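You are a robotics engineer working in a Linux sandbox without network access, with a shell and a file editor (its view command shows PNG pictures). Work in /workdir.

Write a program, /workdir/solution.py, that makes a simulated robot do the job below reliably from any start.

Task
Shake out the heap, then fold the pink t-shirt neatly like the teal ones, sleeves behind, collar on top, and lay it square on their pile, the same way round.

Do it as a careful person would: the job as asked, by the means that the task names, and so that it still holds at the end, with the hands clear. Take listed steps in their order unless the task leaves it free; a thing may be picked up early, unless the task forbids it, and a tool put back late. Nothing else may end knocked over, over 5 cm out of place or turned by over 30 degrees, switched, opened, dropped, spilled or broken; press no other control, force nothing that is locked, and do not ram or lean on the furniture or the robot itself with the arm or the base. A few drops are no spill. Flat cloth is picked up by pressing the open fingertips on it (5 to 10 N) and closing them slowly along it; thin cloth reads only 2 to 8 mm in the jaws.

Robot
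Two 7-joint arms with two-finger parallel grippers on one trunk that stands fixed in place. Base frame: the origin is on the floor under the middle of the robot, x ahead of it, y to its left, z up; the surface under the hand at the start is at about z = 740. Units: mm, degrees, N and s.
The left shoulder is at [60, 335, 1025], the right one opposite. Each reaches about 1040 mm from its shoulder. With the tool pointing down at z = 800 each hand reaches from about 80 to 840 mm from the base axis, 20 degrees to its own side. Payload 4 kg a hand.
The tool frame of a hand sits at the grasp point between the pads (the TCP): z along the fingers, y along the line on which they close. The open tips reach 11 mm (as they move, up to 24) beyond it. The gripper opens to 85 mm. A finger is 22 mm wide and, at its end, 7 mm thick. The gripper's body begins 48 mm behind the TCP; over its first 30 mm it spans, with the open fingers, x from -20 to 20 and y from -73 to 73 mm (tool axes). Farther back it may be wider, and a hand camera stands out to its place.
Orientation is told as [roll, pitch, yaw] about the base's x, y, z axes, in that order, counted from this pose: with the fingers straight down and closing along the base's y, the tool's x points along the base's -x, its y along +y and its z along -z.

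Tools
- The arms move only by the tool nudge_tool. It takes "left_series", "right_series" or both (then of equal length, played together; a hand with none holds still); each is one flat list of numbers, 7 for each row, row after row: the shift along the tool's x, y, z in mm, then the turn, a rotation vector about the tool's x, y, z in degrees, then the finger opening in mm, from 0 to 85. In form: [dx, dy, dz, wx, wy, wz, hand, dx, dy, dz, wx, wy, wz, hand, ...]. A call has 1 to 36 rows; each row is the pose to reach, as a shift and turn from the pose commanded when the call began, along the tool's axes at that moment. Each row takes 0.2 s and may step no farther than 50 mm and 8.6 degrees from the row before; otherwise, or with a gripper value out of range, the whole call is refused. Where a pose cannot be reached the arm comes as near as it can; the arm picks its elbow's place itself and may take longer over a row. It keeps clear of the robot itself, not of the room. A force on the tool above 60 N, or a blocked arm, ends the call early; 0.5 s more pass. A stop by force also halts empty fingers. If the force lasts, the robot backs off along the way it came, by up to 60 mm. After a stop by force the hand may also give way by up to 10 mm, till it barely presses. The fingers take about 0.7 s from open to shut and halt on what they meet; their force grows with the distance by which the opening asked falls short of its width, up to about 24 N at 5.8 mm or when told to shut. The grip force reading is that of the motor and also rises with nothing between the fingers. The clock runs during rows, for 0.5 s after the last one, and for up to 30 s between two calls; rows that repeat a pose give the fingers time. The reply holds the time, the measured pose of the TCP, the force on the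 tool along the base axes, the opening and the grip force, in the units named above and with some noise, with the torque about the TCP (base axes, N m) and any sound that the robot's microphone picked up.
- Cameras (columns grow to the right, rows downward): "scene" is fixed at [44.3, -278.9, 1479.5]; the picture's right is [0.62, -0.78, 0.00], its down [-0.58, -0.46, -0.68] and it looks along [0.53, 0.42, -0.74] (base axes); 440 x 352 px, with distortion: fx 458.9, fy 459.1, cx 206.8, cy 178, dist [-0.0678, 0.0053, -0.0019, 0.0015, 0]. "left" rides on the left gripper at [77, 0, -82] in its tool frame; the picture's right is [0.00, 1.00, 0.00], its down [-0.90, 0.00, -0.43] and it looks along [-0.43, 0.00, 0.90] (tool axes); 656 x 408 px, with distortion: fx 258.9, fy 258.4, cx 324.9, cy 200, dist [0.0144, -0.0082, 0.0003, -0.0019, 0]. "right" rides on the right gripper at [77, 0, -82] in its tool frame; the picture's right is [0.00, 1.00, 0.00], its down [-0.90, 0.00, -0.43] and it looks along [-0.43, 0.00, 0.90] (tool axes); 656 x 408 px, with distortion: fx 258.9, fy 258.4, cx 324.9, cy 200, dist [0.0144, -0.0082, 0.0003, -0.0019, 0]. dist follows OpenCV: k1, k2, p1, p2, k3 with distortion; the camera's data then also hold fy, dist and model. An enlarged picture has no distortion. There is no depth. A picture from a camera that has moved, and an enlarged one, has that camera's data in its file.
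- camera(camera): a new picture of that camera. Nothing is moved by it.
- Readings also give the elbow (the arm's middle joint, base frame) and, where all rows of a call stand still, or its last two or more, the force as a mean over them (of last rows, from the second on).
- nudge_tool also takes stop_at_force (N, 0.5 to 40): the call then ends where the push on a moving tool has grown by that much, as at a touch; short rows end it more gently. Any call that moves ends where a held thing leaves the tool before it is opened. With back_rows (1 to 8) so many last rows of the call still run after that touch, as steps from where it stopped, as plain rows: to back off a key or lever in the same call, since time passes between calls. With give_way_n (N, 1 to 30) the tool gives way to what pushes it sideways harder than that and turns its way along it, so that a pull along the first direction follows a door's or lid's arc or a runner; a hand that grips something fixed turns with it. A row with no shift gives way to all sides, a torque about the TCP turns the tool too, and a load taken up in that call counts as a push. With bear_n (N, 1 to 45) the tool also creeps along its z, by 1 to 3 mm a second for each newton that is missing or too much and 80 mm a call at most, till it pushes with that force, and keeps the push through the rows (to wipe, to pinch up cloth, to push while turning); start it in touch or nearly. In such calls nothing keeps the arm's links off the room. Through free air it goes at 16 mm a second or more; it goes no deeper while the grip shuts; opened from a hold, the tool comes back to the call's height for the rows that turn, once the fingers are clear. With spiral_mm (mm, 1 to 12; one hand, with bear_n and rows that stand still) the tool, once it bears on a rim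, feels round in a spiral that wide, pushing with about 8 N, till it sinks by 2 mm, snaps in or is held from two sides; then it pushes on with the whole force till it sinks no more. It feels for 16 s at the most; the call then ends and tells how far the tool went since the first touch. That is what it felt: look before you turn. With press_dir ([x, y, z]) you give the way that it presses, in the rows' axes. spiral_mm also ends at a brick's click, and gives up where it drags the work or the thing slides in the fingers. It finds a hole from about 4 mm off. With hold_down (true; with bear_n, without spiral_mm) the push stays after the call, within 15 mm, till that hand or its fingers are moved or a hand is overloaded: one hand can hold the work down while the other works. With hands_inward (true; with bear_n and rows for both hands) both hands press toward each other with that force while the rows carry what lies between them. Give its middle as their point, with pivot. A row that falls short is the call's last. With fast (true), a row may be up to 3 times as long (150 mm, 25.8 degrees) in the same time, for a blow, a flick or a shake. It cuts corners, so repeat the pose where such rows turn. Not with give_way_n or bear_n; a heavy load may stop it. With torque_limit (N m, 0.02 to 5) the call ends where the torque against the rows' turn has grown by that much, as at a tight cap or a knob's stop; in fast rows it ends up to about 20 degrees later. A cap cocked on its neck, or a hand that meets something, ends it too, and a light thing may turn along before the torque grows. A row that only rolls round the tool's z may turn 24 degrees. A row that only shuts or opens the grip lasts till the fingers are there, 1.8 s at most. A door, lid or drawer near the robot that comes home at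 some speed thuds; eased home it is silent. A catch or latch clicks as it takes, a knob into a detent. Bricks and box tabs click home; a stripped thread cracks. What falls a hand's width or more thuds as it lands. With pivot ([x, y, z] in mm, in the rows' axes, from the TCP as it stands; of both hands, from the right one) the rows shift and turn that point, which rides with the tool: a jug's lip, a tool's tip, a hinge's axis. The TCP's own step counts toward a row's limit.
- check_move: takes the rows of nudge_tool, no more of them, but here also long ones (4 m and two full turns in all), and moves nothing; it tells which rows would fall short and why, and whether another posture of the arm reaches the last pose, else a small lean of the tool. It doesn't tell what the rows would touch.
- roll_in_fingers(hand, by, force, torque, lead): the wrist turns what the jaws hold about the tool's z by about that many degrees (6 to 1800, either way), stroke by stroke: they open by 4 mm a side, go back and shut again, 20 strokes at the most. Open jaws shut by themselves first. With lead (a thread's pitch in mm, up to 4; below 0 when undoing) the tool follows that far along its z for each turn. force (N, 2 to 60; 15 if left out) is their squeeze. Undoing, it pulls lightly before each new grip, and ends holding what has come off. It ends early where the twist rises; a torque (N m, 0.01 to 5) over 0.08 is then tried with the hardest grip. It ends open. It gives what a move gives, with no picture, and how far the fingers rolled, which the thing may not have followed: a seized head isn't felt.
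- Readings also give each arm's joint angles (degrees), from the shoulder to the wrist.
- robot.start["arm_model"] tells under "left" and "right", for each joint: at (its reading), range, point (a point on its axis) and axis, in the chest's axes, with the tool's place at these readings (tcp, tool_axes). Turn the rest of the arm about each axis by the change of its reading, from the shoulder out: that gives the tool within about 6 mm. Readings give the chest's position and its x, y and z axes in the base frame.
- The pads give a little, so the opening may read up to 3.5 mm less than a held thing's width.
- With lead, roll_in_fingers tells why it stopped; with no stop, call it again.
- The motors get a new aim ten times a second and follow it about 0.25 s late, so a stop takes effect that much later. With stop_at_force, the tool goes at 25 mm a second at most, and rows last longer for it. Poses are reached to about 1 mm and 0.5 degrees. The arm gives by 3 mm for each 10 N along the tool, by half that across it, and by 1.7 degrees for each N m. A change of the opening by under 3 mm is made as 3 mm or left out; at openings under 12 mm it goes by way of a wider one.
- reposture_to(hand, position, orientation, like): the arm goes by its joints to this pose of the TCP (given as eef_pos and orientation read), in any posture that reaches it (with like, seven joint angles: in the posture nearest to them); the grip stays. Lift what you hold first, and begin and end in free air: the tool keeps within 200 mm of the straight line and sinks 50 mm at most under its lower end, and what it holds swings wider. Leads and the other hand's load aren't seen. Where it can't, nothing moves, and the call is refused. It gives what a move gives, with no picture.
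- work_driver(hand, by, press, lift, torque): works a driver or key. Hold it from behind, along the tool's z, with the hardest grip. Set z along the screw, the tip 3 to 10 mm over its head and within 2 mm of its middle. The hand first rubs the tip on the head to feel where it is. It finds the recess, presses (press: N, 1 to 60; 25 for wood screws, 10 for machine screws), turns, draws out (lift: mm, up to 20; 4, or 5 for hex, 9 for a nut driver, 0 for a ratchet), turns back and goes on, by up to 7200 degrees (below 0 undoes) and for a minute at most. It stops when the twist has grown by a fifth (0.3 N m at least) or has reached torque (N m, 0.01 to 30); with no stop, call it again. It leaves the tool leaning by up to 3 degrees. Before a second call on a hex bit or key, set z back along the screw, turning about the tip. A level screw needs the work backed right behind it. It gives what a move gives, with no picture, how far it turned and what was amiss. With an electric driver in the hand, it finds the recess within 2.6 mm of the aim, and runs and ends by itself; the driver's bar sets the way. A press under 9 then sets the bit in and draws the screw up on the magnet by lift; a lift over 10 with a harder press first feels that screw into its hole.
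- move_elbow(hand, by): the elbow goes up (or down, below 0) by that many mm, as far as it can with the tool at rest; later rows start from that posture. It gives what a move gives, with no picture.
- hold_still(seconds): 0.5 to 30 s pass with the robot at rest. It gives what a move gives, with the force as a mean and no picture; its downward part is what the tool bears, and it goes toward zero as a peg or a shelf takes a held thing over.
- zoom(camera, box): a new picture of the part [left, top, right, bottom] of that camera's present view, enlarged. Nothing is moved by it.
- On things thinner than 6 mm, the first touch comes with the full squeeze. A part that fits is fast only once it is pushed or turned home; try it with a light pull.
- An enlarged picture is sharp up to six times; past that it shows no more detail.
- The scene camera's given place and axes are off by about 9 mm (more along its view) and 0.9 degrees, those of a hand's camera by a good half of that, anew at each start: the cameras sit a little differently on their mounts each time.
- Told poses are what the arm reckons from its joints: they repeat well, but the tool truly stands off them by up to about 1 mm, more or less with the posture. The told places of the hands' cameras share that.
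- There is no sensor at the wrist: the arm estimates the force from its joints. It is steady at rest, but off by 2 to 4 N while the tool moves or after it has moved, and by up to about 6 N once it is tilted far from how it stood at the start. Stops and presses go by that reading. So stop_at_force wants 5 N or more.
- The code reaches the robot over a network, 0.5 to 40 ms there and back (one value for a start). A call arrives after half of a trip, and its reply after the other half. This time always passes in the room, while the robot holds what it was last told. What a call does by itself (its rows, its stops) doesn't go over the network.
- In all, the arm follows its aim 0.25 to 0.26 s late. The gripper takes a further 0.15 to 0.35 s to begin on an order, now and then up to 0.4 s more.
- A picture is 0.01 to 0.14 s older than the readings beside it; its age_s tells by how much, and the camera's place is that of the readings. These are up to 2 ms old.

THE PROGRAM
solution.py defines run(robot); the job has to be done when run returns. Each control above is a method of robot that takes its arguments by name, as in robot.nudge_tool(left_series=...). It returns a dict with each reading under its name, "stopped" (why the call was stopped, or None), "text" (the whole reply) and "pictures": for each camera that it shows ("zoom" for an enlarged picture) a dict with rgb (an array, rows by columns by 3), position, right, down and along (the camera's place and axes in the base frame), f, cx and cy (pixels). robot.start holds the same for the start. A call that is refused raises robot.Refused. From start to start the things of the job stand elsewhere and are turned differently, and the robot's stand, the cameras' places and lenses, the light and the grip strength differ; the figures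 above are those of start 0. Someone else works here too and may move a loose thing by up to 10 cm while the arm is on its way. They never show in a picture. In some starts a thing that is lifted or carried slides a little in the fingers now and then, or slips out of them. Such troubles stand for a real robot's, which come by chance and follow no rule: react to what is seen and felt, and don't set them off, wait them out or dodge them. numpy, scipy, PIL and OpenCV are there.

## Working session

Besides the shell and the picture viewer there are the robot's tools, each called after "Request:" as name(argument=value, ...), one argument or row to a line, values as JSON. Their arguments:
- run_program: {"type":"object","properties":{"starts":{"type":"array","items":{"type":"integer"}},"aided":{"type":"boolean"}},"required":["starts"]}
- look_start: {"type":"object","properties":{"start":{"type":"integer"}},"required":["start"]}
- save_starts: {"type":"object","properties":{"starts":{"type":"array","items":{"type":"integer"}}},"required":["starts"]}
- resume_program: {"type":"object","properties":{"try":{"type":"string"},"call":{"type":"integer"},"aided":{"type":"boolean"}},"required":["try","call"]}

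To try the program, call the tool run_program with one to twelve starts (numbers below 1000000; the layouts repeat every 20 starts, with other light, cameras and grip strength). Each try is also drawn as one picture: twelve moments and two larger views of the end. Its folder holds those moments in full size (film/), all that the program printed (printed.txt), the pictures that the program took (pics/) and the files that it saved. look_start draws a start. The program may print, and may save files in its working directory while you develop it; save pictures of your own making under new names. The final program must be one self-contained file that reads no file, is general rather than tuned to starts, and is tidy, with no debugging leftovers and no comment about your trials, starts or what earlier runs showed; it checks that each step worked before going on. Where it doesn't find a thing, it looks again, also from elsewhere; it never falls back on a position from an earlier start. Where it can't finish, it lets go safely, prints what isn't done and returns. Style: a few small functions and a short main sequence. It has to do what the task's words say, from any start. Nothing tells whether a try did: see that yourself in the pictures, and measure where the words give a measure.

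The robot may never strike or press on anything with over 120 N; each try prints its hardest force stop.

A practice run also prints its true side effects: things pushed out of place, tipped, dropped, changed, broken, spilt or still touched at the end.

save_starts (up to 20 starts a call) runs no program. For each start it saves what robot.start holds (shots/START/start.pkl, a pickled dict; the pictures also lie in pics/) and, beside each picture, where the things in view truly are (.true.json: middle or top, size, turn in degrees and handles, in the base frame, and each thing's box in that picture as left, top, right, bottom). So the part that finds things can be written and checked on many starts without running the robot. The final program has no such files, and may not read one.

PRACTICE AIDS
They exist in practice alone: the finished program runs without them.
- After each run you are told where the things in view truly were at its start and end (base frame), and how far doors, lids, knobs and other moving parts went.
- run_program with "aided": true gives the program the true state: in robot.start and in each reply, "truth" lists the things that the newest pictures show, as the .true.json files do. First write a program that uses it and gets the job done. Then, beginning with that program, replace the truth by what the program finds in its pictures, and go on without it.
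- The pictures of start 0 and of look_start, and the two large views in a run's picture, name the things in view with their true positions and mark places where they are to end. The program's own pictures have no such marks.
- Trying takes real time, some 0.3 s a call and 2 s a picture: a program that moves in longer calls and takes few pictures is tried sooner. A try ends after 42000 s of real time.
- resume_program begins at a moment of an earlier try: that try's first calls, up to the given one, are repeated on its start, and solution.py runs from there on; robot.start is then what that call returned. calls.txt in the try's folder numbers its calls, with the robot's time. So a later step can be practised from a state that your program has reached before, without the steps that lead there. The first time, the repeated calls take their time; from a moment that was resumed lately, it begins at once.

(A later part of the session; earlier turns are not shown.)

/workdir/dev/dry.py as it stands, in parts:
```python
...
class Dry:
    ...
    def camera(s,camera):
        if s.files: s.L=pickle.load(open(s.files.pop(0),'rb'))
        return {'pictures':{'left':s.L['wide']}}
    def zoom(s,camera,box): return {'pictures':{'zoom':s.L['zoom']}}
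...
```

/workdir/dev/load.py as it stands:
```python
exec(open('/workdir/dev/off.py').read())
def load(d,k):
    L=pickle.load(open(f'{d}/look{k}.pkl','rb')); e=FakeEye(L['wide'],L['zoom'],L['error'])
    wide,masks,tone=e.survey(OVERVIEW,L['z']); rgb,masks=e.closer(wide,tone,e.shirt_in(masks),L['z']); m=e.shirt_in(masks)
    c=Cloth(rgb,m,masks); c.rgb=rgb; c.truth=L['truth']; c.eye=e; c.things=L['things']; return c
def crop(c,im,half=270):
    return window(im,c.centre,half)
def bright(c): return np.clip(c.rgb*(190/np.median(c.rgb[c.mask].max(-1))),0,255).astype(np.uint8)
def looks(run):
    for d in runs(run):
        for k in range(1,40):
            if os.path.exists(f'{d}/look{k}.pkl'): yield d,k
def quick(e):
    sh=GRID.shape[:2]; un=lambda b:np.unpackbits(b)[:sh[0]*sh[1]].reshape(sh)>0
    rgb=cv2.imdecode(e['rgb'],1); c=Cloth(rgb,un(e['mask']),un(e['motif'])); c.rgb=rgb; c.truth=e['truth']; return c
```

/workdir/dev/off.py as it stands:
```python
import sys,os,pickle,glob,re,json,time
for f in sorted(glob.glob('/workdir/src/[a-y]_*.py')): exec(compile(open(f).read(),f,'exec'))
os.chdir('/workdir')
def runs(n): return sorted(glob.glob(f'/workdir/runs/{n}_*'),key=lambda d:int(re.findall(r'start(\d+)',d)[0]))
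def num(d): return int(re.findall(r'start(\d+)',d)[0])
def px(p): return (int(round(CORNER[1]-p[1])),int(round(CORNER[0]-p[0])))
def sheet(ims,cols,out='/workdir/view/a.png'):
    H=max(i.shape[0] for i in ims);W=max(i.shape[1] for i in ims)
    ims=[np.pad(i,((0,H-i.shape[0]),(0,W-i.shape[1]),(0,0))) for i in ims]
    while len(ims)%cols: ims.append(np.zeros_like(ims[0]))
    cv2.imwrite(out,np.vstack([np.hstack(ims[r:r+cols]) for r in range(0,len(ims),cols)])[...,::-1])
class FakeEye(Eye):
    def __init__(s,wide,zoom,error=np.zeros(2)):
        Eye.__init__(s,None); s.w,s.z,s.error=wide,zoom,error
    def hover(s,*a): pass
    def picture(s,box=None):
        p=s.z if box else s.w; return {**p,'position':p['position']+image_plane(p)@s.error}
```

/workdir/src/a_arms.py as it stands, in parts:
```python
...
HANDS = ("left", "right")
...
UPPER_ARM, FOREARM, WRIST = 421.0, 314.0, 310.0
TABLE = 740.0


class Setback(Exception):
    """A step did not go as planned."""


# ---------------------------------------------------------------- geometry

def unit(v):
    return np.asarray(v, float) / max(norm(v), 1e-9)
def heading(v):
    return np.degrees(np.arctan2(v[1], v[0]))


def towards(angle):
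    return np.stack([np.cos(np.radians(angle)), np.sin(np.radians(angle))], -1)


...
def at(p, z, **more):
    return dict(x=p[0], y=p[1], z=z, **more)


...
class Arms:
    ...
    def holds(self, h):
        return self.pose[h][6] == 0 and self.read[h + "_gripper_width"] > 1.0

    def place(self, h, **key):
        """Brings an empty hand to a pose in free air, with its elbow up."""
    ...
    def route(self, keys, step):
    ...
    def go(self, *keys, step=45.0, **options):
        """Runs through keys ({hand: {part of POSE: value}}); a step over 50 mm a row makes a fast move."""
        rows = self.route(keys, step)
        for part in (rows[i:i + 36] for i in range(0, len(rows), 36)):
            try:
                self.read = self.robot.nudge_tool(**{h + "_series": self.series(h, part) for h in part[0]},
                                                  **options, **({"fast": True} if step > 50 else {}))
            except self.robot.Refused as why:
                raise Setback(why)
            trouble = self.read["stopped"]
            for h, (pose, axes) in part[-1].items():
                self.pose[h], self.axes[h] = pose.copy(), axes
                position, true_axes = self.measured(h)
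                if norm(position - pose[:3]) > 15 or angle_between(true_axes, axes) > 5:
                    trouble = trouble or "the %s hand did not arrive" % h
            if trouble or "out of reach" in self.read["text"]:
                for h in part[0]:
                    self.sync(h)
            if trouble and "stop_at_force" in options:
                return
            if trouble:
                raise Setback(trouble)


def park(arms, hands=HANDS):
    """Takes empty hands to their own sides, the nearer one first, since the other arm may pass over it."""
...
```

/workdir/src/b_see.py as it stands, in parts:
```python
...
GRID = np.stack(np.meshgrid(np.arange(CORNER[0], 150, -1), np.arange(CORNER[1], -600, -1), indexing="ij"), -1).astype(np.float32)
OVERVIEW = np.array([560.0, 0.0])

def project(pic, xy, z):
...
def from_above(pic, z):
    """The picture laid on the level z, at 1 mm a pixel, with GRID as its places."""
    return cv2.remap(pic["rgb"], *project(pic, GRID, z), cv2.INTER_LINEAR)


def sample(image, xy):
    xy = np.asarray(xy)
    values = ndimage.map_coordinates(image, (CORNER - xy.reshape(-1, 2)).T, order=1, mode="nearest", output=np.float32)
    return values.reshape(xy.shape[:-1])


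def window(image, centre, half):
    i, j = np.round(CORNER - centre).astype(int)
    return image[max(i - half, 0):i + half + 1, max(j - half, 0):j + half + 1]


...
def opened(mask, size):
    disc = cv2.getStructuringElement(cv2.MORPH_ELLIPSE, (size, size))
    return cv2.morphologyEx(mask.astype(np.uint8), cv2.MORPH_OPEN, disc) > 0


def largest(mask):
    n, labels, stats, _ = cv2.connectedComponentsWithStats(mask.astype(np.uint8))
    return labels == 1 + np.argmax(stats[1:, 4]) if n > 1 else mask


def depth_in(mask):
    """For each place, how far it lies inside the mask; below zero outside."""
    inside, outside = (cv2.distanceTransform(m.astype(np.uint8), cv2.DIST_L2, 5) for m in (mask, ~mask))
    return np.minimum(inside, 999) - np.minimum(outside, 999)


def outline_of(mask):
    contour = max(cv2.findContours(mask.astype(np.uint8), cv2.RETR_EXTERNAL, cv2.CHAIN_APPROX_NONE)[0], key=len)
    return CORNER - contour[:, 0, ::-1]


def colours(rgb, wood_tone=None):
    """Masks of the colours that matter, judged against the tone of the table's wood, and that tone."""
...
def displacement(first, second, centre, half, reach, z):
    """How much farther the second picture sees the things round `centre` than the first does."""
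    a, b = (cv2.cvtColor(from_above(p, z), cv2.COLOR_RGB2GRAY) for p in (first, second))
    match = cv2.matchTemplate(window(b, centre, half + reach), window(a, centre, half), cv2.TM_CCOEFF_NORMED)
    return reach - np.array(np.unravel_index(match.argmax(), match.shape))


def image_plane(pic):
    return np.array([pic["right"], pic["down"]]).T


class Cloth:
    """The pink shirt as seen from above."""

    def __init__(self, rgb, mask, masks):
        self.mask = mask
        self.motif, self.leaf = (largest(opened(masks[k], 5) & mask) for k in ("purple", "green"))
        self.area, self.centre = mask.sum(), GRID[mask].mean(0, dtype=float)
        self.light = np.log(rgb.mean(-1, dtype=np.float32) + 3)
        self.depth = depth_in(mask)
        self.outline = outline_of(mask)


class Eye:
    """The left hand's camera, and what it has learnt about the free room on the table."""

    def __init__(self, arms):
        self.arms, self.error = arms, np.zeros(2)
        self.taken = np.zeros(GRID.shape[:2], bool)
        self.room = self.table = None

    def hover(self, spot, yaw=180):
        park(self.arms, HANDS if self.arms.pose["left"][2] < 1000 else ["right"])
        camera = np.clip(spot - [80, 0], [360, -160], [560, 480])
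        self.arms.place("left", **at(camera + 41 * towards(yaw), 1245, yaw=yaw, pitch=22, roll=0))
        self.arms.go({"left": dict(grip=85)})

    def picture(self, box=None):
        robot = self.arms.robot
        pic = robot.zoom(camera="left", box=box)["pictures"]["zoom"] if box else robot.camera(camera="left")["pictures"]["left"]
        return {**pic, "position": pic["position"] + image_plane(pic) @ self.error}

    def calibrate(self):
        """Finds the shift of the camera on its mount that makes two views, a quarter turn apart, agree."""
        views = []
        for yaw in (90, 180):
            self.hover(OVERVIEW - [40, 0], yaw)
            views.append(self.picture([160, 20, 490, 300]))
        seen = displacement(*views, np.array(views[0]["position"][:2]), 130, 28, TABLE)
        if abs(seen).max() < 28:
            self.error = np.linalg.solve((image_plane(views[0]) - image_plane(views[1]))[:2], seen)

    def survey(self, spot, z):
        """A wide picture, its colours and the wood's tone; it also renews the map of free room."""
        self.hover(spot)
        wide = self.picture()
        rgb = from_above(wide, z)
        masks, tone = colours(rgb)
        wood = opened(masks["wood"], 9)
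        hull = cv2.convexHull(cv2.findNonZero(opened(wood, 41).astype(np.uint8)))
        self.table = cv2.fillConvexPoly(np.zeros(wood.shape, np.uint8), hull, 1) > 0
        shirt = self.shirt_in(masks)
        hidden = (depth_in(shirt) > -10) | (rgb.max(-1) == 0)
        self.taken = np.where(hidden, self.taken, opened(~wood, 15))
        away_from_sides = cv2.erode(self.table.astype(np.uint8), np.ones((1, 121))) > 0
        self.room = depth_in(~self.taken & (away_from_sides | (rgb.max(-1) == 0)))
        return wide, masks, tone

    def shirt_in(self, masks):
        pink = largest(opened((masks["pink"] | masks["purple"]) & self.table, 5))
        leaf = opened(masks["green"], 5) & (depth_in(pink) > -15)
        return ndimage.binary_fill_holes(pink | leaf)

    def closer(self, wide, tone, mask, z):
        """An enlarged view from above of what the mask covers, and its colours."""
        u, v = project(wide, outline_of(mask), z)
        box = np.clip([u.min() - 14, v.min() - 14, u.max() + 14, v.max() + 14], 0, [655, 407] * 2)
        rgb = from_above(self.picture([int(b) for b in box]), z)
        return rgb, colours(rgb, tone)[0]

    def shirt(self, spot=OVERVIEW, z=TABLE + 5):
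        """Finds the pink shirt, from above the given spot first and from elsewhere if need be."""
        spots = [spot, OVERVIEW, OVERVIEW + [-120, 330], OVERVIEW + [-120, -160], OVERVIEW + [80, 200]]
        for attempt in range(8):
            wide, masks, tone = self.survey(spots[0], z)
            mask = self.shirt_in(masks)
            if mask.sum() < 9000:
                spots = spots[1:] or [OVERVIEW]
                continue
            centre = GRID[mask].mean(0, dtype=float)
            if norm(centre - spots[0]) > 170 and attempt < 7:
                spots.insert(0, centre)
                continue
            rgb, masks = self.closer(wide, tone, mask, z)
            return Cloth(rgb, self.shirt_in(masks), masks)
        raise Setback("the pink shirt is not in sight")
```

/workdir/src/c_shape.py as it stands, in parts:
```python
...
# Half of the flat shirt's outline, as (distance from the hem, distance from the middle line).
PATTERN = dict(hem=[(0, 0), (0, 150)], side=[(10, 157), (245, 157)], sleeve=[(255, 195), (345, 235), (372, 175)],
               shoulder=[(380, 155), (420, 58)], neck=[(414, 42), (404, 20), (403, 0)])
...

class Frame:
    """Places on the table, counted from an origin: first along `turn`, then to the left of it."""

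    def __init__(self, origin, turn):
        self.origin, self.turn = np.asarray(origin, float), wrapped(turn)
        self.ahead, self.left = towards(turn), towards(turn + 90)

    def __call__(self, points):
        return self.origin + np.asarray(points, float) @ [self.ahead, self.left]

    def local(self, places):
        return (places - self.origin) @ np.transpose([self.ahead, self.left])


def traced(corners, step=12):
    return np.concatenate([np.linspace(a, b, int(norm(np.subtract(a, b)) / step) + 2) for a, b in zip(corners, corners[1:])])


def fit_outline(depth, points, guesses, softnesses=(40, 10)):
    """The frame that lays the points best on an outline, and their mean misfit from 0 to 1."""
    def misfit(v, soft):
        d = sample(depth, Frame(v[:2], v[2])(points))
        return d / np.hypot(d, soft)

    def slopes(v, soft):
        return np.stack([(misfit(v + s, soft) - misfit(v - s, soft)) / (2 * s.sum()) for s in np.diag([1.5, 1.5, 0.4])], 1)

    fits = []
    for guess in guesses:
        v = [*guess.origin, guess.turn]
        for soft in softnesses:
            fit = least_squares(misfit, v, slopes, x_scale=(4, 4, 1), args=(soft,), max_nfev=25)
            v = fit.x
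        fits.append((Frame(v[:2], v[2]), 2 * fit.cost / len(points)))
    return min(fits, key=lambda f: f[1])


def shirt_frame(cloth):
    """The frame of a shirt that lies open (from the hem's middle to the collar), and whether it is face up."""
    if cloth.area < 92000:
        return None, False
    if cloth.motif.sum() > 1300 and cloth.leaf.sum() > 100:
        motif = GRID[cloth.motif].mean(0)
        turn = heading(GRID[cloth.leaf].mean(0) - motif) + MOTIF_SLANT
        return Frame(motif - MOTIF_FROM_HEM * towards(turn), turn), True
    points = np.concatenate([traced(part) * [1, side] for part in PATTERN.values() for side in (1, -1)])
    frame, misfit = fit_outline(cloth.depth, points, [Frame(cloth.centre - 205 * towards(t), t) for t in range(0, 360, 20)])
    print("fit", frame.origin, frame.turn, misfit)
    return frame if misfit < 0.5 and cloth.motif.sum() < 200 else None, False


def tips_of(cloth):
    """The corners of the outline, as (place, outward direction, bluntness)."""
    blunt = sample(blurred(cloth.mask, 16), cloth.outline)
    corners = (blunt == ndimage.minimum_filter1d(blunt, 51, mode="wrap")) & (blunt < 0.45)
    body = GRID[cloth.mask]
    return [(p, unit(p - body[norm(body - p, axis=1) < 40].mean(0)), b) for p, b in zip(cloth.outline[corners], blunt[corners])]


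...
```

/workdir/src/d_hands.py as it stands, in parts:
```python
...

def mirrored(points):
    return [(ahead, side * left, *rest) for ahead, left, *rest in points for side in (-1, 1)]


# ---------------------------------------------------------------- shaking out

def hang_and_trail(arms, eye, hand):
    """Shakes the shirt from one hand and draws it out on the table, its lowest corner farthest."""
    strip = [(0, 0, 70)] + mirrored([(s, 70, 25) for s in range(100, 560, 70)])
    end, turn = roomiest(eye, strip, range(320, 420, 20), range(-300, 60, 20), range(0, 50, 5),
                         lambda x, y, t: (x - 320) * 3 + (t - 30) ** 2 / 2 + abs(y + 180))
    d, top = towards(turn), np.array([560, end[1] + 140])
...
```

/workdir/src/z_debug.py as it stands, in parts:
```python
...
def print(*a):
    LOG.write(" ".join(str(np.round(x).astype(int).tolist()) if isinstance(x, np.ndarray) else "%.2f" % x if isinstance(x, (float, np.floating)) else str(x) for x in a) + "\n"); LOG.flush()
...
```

View /workdir/view/b.png

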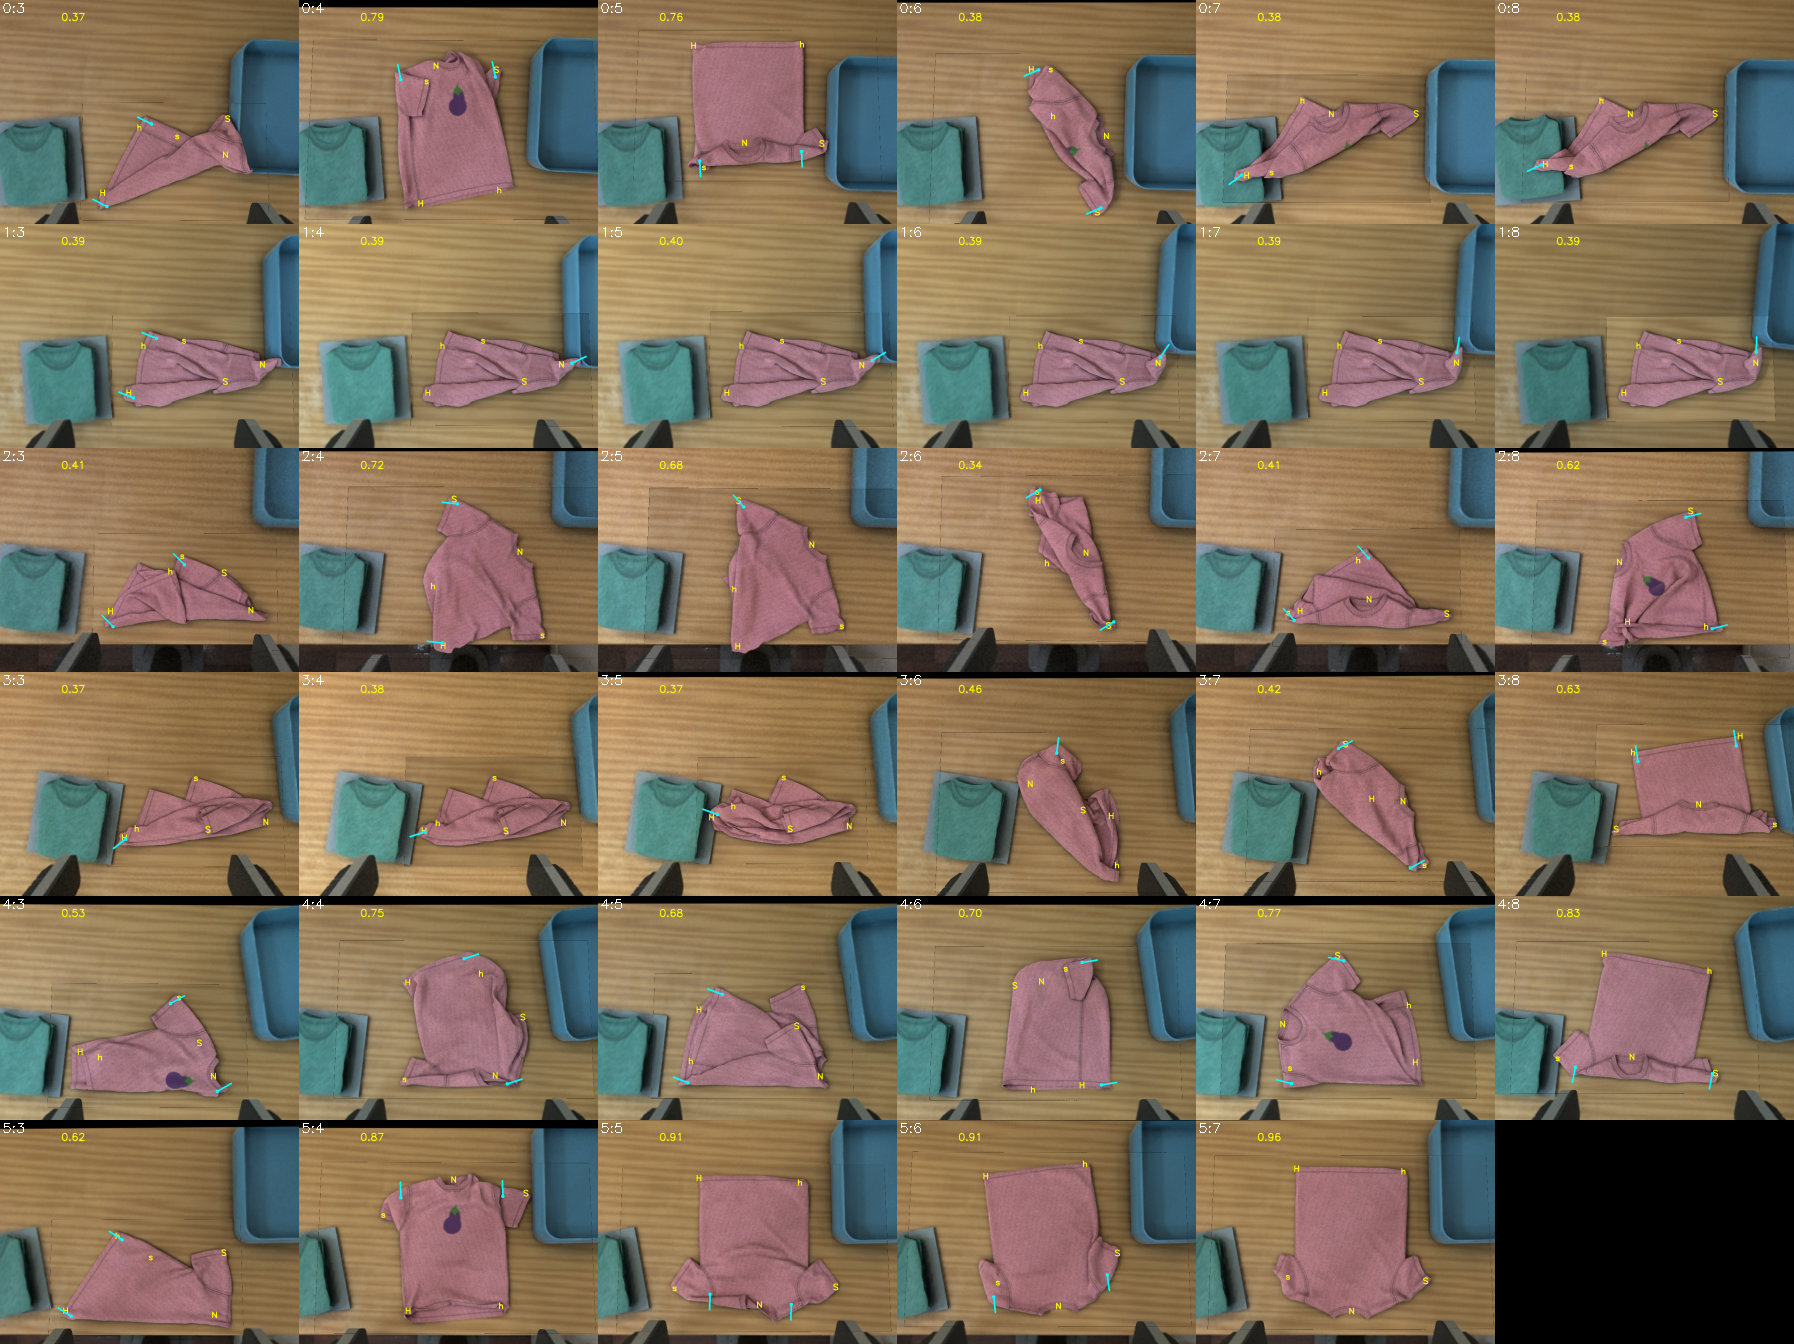

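View /workdir/view/a.png

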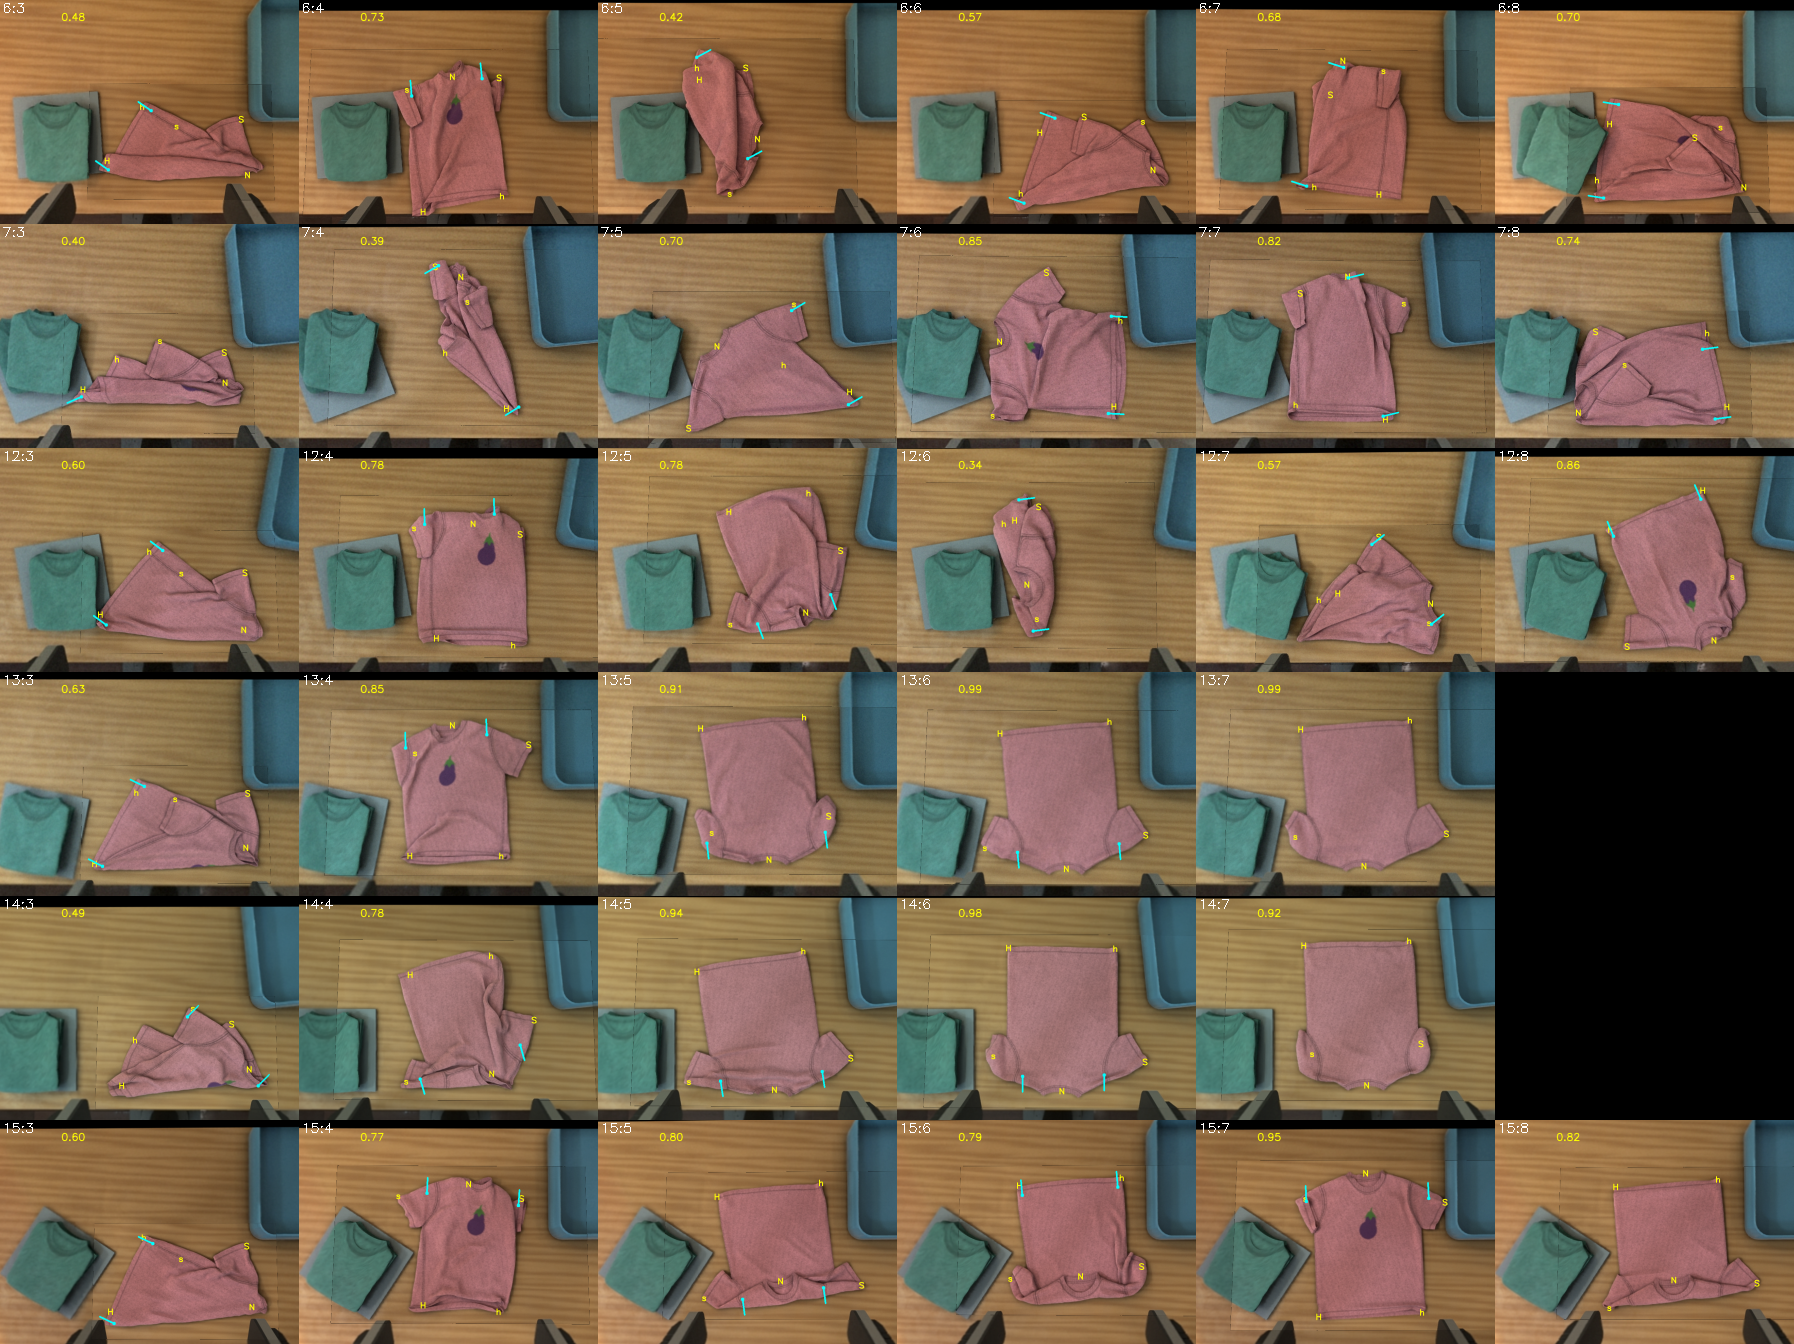

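```bash
cd /workdir; for s in 0 1 3 4 6 7 12; do grep -h "force on the tool passed" runs/018_start$s/log.txt | grep "#" | sed -E "s/real[0-9]+ STOP stopped in//; s/: the force.*(lim[^l]*) l\[/ l[/; s/: the force.* r\[([0-9])/ r[\1/; s/ e-?[0-9]+ q7=-?[0-9]+//g; s/^/$s/" | cut -c1-150; done; echo; for s in 6 12; do grep -A9 -m2 "WIDTH shoulders" runs/018_start$s/log.txt | grep -E "nud|WIDTH" | sed -E 's/ e-?[0-9]+ q7=-?[0-9]+//g; s/real[0-9]+//' | cut -c1-130 | tail -7; done; grep -B6 "did not arrive" runs/018_start2/log.txt | cut -c1-260 | tail -4; grep -B3 -m1 "no way" runs/018_start1/log.txt | cut -c1-150;  grep -B12 -m1 "no way" runs/018_start7/log.txt | grep -E "SCOOP|rep" | cut -c1-150; grep -h "force on" runs/018_start7/calls.txt runs/018_start7/printed.txt | head -3
```

```text
0  #34 nud t81+3.5  row 8 (right hand) l[302, 204, 786] w2.9 F[2, -5, 1] r[425, -294, 811] w2.9 F[6, 0, 4]
0  #73 nud t178+2.9  row 8 (right hand) l[430, 179, 809] w3.1 F[1, -1, -1] r[450, -195, 845] w3.1 F[1, -2, 4]
0  #110 nud t268+3.3  row 8 (left hand) l[362, 302, 815] w3.1 F[2, -1, 3] r[571, -182, 810] w2.9 F[1, 0, -1]
1  #34 nud t84+3.3  row 8 (right hand) l[343, 146, 810] w2.9 F[2, -4, -2] r[488, -331, 847] w3.5 F[3, -1, 2]
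1  #57 nud t139+1.3  row 3 (right hand) r[472, -357, 843] w39.6 F[-1, 0, 4]
1  #69 nud t163+1.0  row 3 (right hand) r[480, -366, 834] w47.3 F[-1, 1, 2]
1  #92 nud t211+1.4  row 3 (right hand) r[525, -295, 842] w40.5 F[-1, -1, 4]
1  #104 nud t236+1.9  row 5 (right hand) r[523, -296, 797] w44.9 F[-2, 0, 3]
3  #37 nud t85+3.1  row 8 (right hand) l[386, 101, 816] w3.3 F[-1, -2, -2] r[474, -358, 844] w3.6 F[0, 2, 4]
3  #107 nud t252+2.9  row 8 (right hand) l[404, 96, 817] w3.6 F[0, -3, -1] r[445, -369, 845] w5.3 F[-2, 1, 0]
4  #167 nud t409+3.1  row 8 (right hand) l[436, 235, 812] w2.8 F[1, -5, 0] r[479, -285, 845] w4.0 F[-1, 0, 3]
6  #34 nud t79+3.2  row 8 (left hand) l[390, 200, 815] w2.4 F[0, -2, 1] r[402, -296, 800] w3.7 F[1, 4, 0]
7  #34 nud t81+3.3  row 8 (left hand) l[374, 227, 811] w2.4 F[1, -2, 1] r[419, -280, 800] w3.6 F[-2, 3, 2]
12  #34 nud t82+3.3  row 8 (left hand) l[386, 170, 815] w3.0 F[0, 2, 8] r[375, -317, 791] w3.0 F[-1, 0, 1]

WIDTH shoulders 293.60
  #72 nud t171+2.5   l[789, 162, 1196] w3.1 F[1, 2, -1] r[851, -126, 1196] w0.0 F[1, -1, -2]
  #73 nud t174+3.6   l[329, 64, 774] w3.1 F[1, 1, 0] r[390, -224, 775] w0.0 F[1, 0, -2]
  #74 nud t176+1.7   l[295, 56, 866] w24.5 F[1, 1, -1] r[356, -231, 865] w24.1 F[2, 0, -1]
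  #75 nud t177+0.9   l[295, 102, 962] w24.5 F[0, 0, 0]
  #76 nud t178+1.0   r[356, -277, 961] w24.1 F[0, 0, 0]
  #80 nud t193+1.3   l[423, -41, 1245] w85.3 F[-1, 1, 0]
WIDTH shoulders 286.30
  #91 nud t227+2.3   l[802, 124, 1197] w3.0 F[3, 1, 2] r[847, -158, 1195] w0.0 F[2, 2, 0]
  #92 nud t230+3.1   l[339, 52, 774] w3.0 F[2, 0, 1] r[381, -231, 774] w0.0 F[2, 0, 2]
  #93 nud t232+1.7   l[305, 46, 865] w23.7 F[0, 0, -1] r[348, -237, 864] w24.1 F[1, 1, -1]
  #94 nud t233+0.9   l[305, 94, 961] w23.7 F[0, 1, -1]
  #95 nud t234+1.0   r[348, -279, 960] w24.1 F[2, 0, -2]
  #99 nud t249+1.6   l[424, -61, 1245] w85.1 F[3, 1, 0]
  #66 nud t165+1.4 real2  l[316, 62, 845] w48.5 F[1, -1, 0] e163 q7=-18 r[713, 18, 845] w47.7 F[2, 0, 0] e-138 q7=135
  #67 nud t168+3.0 real68  l[314, 38, 768] w4.4 F[1, 2, 10] e123 q7=-17 r[710, -3, 769] w3.7 F[1, 3, 6] e-142 q7=133
  #68 nud t169+1.7 real50  left hand out of reach, approached as far as the arm can: row 2 (row 2: the arm would meet the other arm; short by 20.0 mm and 0.0 degrees) l[319, 36, 860] w4.4 F[0, 0, -2] e157 q7=-22 r[703, -6, 881] w3.3 F[1, 1, 0] e-119 q7=115
SETBACK the left hand did not arrive
SCOOP left [368, 68] 68 right [544, -1] 68
  #45 rep t109+4.5 real4  l[470, 430, 1041] w85.1 F[2, 0, 0] e361 q7=14
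  #46 rep t116+7.1 real6  r[553, 22, 930] w40.5 F[-1, -2, 1] e-163 q7=122
  #47 reposture_to REFUSED it found no way there; nothing moved
  #128 rep t317+3.5 real3  l[470, 430, 1040] w24.0 F[2, -1, 0] e363 q7=13
  #129 rep t322+5.2 real4  r[470, -289, 1039] w24.4 F[0, 0, 0] e-325 q7=-5
  #130 rep t326+4.1 real4  l[402, -11, 1244] w24.0 F[0, -1, 0] e243 q7=-53
SCOOP left [511, -150] -81 right [306, -187] -81
  #134 rep t333+4.9 real4  l[471, 430, 1040] w84.8 F[1, -1, 1] e362 q7=14
  #135 rep t339+5.9 real5  l[511, -176, 930] w84.8 F[1, 0, 1] e67 q7=116
  #136 reposture_to REFUSED it found no way there; nothing moved
```

```bash
cd /workdir; python3 - <<'E'
exec(open('/workdir/dev/load.py').read()); ims=[]
_p=print; print=lambda *a:None
for s,k in [(13,6),(13,7),(14,6),(14,7),(5,7),(13,5)]:
    c=load(f'runs/018_start{s}',k); im=bright(c); f,up=shirt_frame(c)
    o=f.local(c.outline)
    if k==6:
        _p(s,k,'poly',cv2.approxPolyDP(o.astype(np.float32),3.0,True)[:,0].round().astype(int).tolist())
    for name,corners in PATTERN.items():
        for sd in (1,-1): cv2.polylines(im,[np.array([px(p) for p in f(np.array(corners)*[1,sd])])],False,(0,255,255),1)
    ims.append(crop(c,im,270)[20:-10])
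sheet(ims,3)
L=pickle.load(open('runs/018_start13/look6.pkl','rb')); cv2.imwrite('view/b.png',L['wide']['rgb'][...,::-1])
E
```

```text
13 6 poly [[5, 159], [0, 150], [-5, 13], [-2, -160], [2, -164], [20, -166], [46, -162], [251, -167], [243, -208], [311, -254], [318, -256], [328, -250], [368, -199], [381, -148], [428, -67], [418, -19], [423, 11], [439, 33], [407, 88], [379, 179], [342, 238], [335, 237], [254, 193], [261, 162], [255, 155]]
14 6 poly [[-1, -168], [261, -171], [256, -188], [258, -210], [290, -217], [302, -230], [333, -228], [375, -204], [392, -172], [396, -145], [413, -94], [436, -60], [426, -31], [424, -3], [428, 20], [440, 46], [404, 108], [371, 193], [338, 242], [330, 246], [319, 243], [309, 231], [252, 196], [257, 159], [35, 158], [0, 152], [-4, -54]]
```

View /workdir/view/a.png

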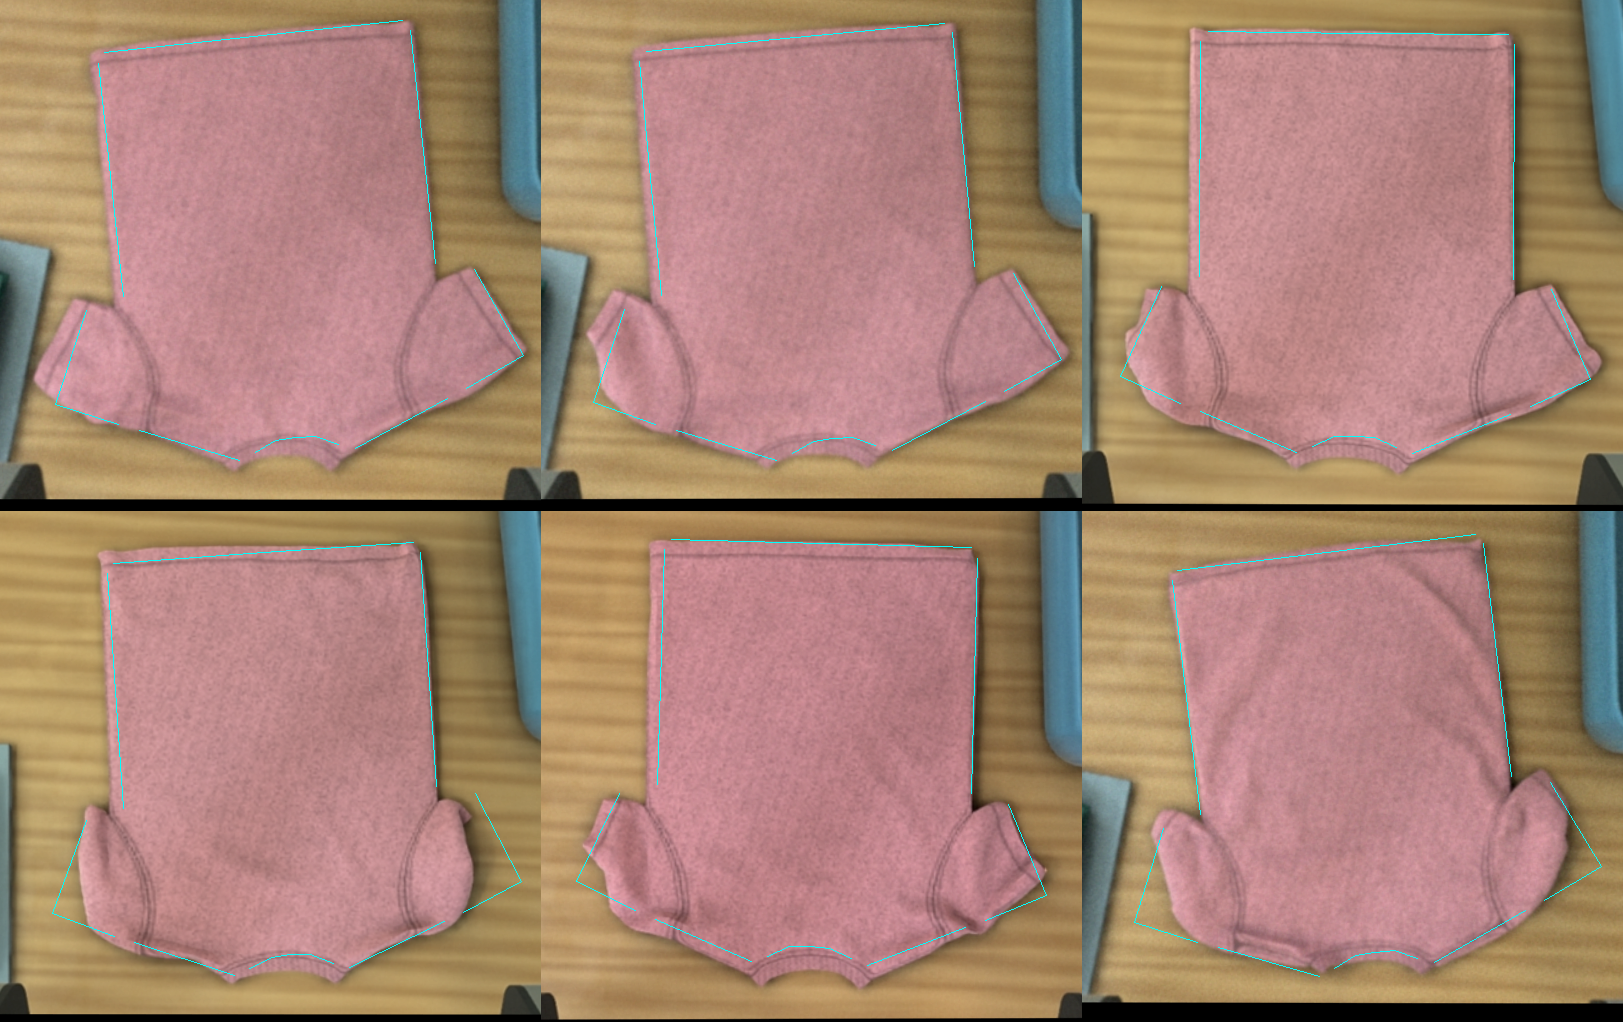

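View /workdir/view/b.png

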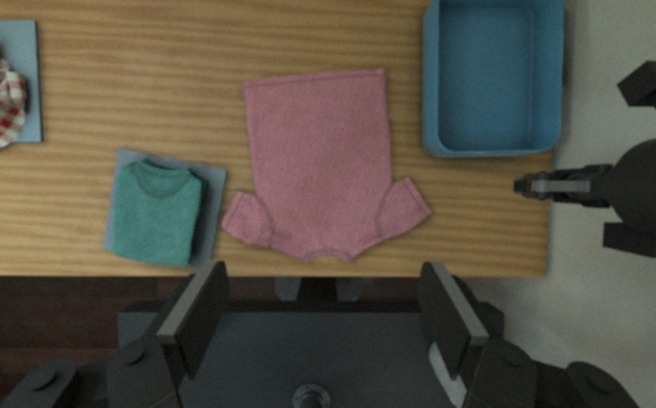

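```bash
cd /workdir; python3 - <<'E'
def sub(f,a,b):
    s=open(f).read(); assert s.count(a)==1,(f,a,s.count(a)); open(f,'w').write(s.replace(a,b))
f='src/a_arms.py'
sub(f,'TABLE = 740.0\n','TABLE, PILE_TOP, TALLEST = 740.0, 790.0, 825.0\n')
sub(f,'''    """A step did not go as planned."""
''','''    """A step did not go as planned."""


class NoRoom(Setback):
    """A hand cannot get to a place; nothing has moved."""
''')
sub(f,'''        rows = self.route(keys, step)
''','''        rows, holding = self.route(keys, step), [h for h in HANDS if self.holds(h)]
''')
sub(f,'''            if trouble and "stop_at_force" in options:
''','''            if any(self.pose[h][6] == 0 and not self.holds(h) for h in holding):
                raise Setback("the shirt slipped from a hand")
            if trouble and "stop_at_force" in options:
''')
f='src/b_see.py'
s=open(f).read()
s=s.replace('OVERVIEW = np.array([560.0, 0.0])','OVERVIEW = np.array([400.0, 0.0])')
i=s.index('class Eye')
s=s[:i]+'''class Eye:
    """The left hand's camera, and what it has learnt about the free room on the table."""

    def __init__(self, arms):
        self.arms, self.error = arms, np.zeros(2)
        self.taken = np.zeros((2, *GRID.shape[:2]), bool)
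        self.table = self.room = self.headroom = None

    def hover(self, spot, yaw=180):
        park(self.arms, HANDS if self.arms.pose["left"][2] < 1000 else ["right"])
        spot = np.clip(spot, [380, -160], [660, 500])
        self.arms.place("left", **at(spot + 41 * towards(yaw), 1245, yaw=yaw, pitch=22, roll=0))
        self.arms.go({"left": dict(grip=85)})

    def picture(self, box=None):
        robot = self.arms.robot
        pic = robot.zoom(camera="left", box=box)["pictures"]["zoom"] if box else robot.camera(camera="left")["pictures"]["left"]
        return {**pic, "position": pic["position"] + image_plane(pic) @ self.error}

    def calibrate(self):
        """Finds the shift of the camera on its mount that makes two views, a quarter turn apart, agree."""
        views = []
        for yaw in (90, 180):
            self.hover(OVERVIEW + [40, 0], yaw)
            views.append(self.picture([160, 20, 490, 300]))
        seen = displacement(*views, np.array(views[0]["position"][:2]), 130, 28, TABLE)
        if abs(seen).max() < 28:
            self.error = np.linalg.solve((image_plane(views[0]) - image_plane(views[1]))[:2], seen)

    def survey(self, spot):
        """Takes a wide picture and renews the maps of the distance to any thing (room) and to tall things (headroom)."""
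        self.hover(spot)
        wide = self.picture()
        in_view = {**wide, "rgb": np.full_like(wide["rgb"], 255)}
        in_view["rgb"][250:] = 0
        masks, tone = colours(from_above(wide, TABLE))
        hull = cv2.convexHull(cv2.findNonZero(opened(masks["wood"], 41).astype(np.uint8)))
        self.table = cv2.fillConvexPoly(np.zeros(GRID.shape[:2], np.uint8), hull, 1) > 0
        for level, z in enumerate((TABLE, TALLEST)):
            masks = colours(from_above(wide, z), tone)[0]
            things = opened(~opened(masks["wood"], 9), 15)
            if z == TALLEST:
                things &= depth_in(opened(masks["teal"], 31)) < -75
            seen = (from_above(in_view, z)[..., 0] == 255) & (depth_in(self.shirt_in(masks)) < -12)
            self.taken[level] = np.where(seen, things, self.taken[level])
        beyond_near_edge = GRID[..., 0] > GRID[self.table][:, 0].min() + 50
        self.room, self.headroom = (depth_in(~(taken & beyond_near_edge)) for taken in (self.taken.any(0), self.taken[1]))
        return wide, tone

    def shirt_in(self, masks):
        pink = largest(opened((masks["pink"] | masks["purple"]) & self.table, 5))
        leaf = opened(masks["green"], 5) & (depth_in(pink) > -15)
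        return ndimage.binary_fill_holes(pink | leaf)

    def pile_in(self, masks):
        return ndimage.binary_fill_holes(largest(opened(masks["teal"] & self.table, 7)))

    def find(self, pick, spot, z):
        """What `pick` makes of the colours at the level z, seen from above `spot` first and from elsewhere if need be."""
        spots = [spot, OVERVIEW, OVERVIEW + [0, 330], OVERVIEW + [0, -160], OVERVIEW + [200, 150]]
        for attempt in range(8):
            wide, tone = self.survey(spots[0])
            mask = pick(colours(from_above(wide, z), tone)[0])
            if mask.sum() < 9000:
                spots = spots[1:] or [OVERVIEW]
            elif abs(GRID[mask][:, 1].mean() - spots[0][1]) > 130 and attempt < 7:
                spots.insert(0, np.array([spots[0][0], GRID[mask][:, 1].mean()]))
            else:
                u, v = project(wide, outline_of(mask), z)
                box = np.clip([u.min() - 14, v.min() - 14, u.max() + 14, v.max() + 14], 0, [655, 407] * 2)
                rgb = from_above(self.picture([int(b) for b in box]), z)
                masks = colours(rgb, tone)[0]
                return Cloth(rgb, pick(masks), masks)
        raise Setback("a shirt is not in sight")

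    def shirt(self, spot=OVERVIEW, z=TABLE + 5):
        return self.find(self.shirt_in, spot, z)

    def pile(self, spot):
        return self.find(self.pile_in, spot, PILE_TOP - 5)
'''
s=s.replace('"""The pink shirt as seen from above."""','"""A shirt as seen from above."""')
open(f,'w').write(s)
f='src/c_shape.py'
s=open(f).read()
s=s.replace(s[s.index('PATTERN = '):s.index('class Frame')],'''PATTERN = dict(hem=[(0, 0), (0, 150)], side=[(12, 162), (245, 162)], sleeve=[(390, 148), (374, 190), (335, 240)],
               shoulder=[(391, 145), (410, 98), (430, 62)], neck=[(433, 44), (424, 25), (422, 0)])
MOTIF_FROM_HEM, MOTIF_SLANT = 290, 10


''')
s=s.replace(s[s.index('def traced'):s.index('def fit_outline')],'''def mirrored(points):
    return np.array([(ahead, side * left, *rest) for ahead, left, *rest in points for side in (-1, 1)])


def pattern(*names):
    """Points along the named parts of the pattern, on both sides."""
    lines = [line for name in names for line in zip(PATTERN[name], PATTERN[name][1:])]
    return mirrored(np.concatenate([np.linspace(a, b, int(norm(np.subtract(a, b)) / 12) + 2) for a, b in lines]))


''')
s=s.replace(s[s.index('def shirt_frame'):s.index('def tips_of')],'''def frame_by_collar(cloth):
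    """The shirt's frame, from the hem's middle toward the collar, if collar and shoulders show in the outline."""
    points, line = pattern("neck", "neck", "shoulder"), cloth.outline
    guesses = []
    for neck, a, b in zip(line[::6], np.roll(line, 120, 0)[::6], np.roll(line, -120, 0)[::6]):
        guesses += [Frame(neck - 422 * towards(turn), turn) for turn in heading(a - b) + np.array([-90, 90])]
    guesses = [g for g in guesses if sample(cloth.depth, g([(340, 0)])) > 40]
    guesses.sort(key=lambda g: np.minimum(abs(sample(cloth.depth, g(points))), 25).mean())
    frame, misfit = fit_outline(cloth.depth, points, guesses[:8] or [Frame(cloth.centre, 0)], (15, 6))
    return frame if misfit < 0.3 else None


def frame_by_motif(cloth):
    """The shirt's frame, roughly, if all of the motif on its chest shows."""
    if cloth.area > 92000 and cloth.motif.sum() > 1300 and cloth.leaf.sum() > 100:
        motif = GRID[cloth.motif].mean(0)
        turn = heading(GRID[cloth.leaf].mean(0) - motif) + MOTIF_SLANT
        return Frame(motif - MOTIF_FROM_HEM * towards(turn), turn)


''')
open(f,'w').write(s)
f='src/d_hands.py'
s=open(f).read()
s=s.replace(s[s.index('def mirrored'):s.index('# ---------------------------------------------------------------- shaking')],'')
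open(f,'w').write(s)
E
cat > dev/load.py <<'E'
exec(open('/workdir/dev/off.py').read())
def load(d,k):
    L=pickle.load(open(f'{d}/look{k}.pkl','rb')); e=FakeEye(L['wide'],L['zoom'],L['error'])
    wide,tone=e.survey(OVERVIEW); rgb=from_above(e.picture(1),L['z']); masks=colours(rgb,tone)[0]
    c=Cloth(rgb,(e.pile_in if L.get('pile') else e.shirt_in)(masks),masks); c.rgb=rgb; c.truth=L['truth']; c.eye=e; c.things=L['things']; return c
def crop(c,im,half=270):
    return window(im,c.centre,half)
def bright(c): return np.clip(c.rgb*(190/np.median(c.rgb[c.mask].max(-1))),0,255).astype(np.uint8)
def looks(run):
    for d in runs(run):
        for k in range(1,60):
            if os.path.exists(f'{d}/look{k}.pkl'): yield d,k
def cache(run):
    D={}
    for d,k in looks(run):
        c=load(d,k)
        D[run,num(d),k]=dict(rgb=cv2.imencode('.jpg',bright(c),[cv2.IMWRITE_JPEG_QUALITY,97])[1],**{n:np.packbits(getattr(c,n)) for n in ('mask','motif','leaf')},truth=c.truth)
    pickle.dump(D,open(f'/workdir/dev/d{run}.pkl','wb'))
def cached(*rs):
    for r in rs:
        for key,e in pickle.load(open(f'/workdir/dev/d{r}.pkl','rb')).items():
            sh=GRID.shape[:2]; un=lambda b:np.unpackbits(b)[:sh[0]*sh[1]].reshape(sh)>0
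            rgb=cv2.imdecode(e['rgb'],1); c=Cloth(rgb,un(e['mask']),dict(purple=un(e['motif']),green=un(e['leaf']))); c.rgb=rgb; c.truth=e['truth']; yield key,c
E
(python3 -c "exec(open('/workdir/dev/load.py').read()); cache('017')" & python3 -c "exec(open('/workdir/dev/load.py').read()); cache('018')"; wait)
python3 - <<'E'
exec(open('/workdir/dev/load.py').read()); R=[]
_f=fit_outline
def fit_outline(*a):
    global last; last=_f(*a); return last
for key,c in cached('017','018'):
    if c.area<60000: continue
    frame_by_collar(c); f,m=last; err=norm(f((422,0))-c.truth['neck'][:2])
    if m<0.5:
        im=c.rgb.copy()
        for p in f(pattern('neck','shoulder')): cv2.circle(im,px(p),3,(0,255,255),-1)
        im=cv2.resize(window(np.pad(im,((0,200),(0,0),(0,0))),f((330,0)),220),(180,180),interpolation=cv2.INTER_AREA); cv2.putText(im,f'{key[0][1:]}.{key[1]}:{key[2]} {m:.2f} e{err:.0f}',(2,14),0,0.5,(255,255,255),1); R.append((m,im))
R.sort(key=lambda r:r[0]); print(len(R)); sheet([r[1] for r in R[:70]],10)
E
```

```text
146
```

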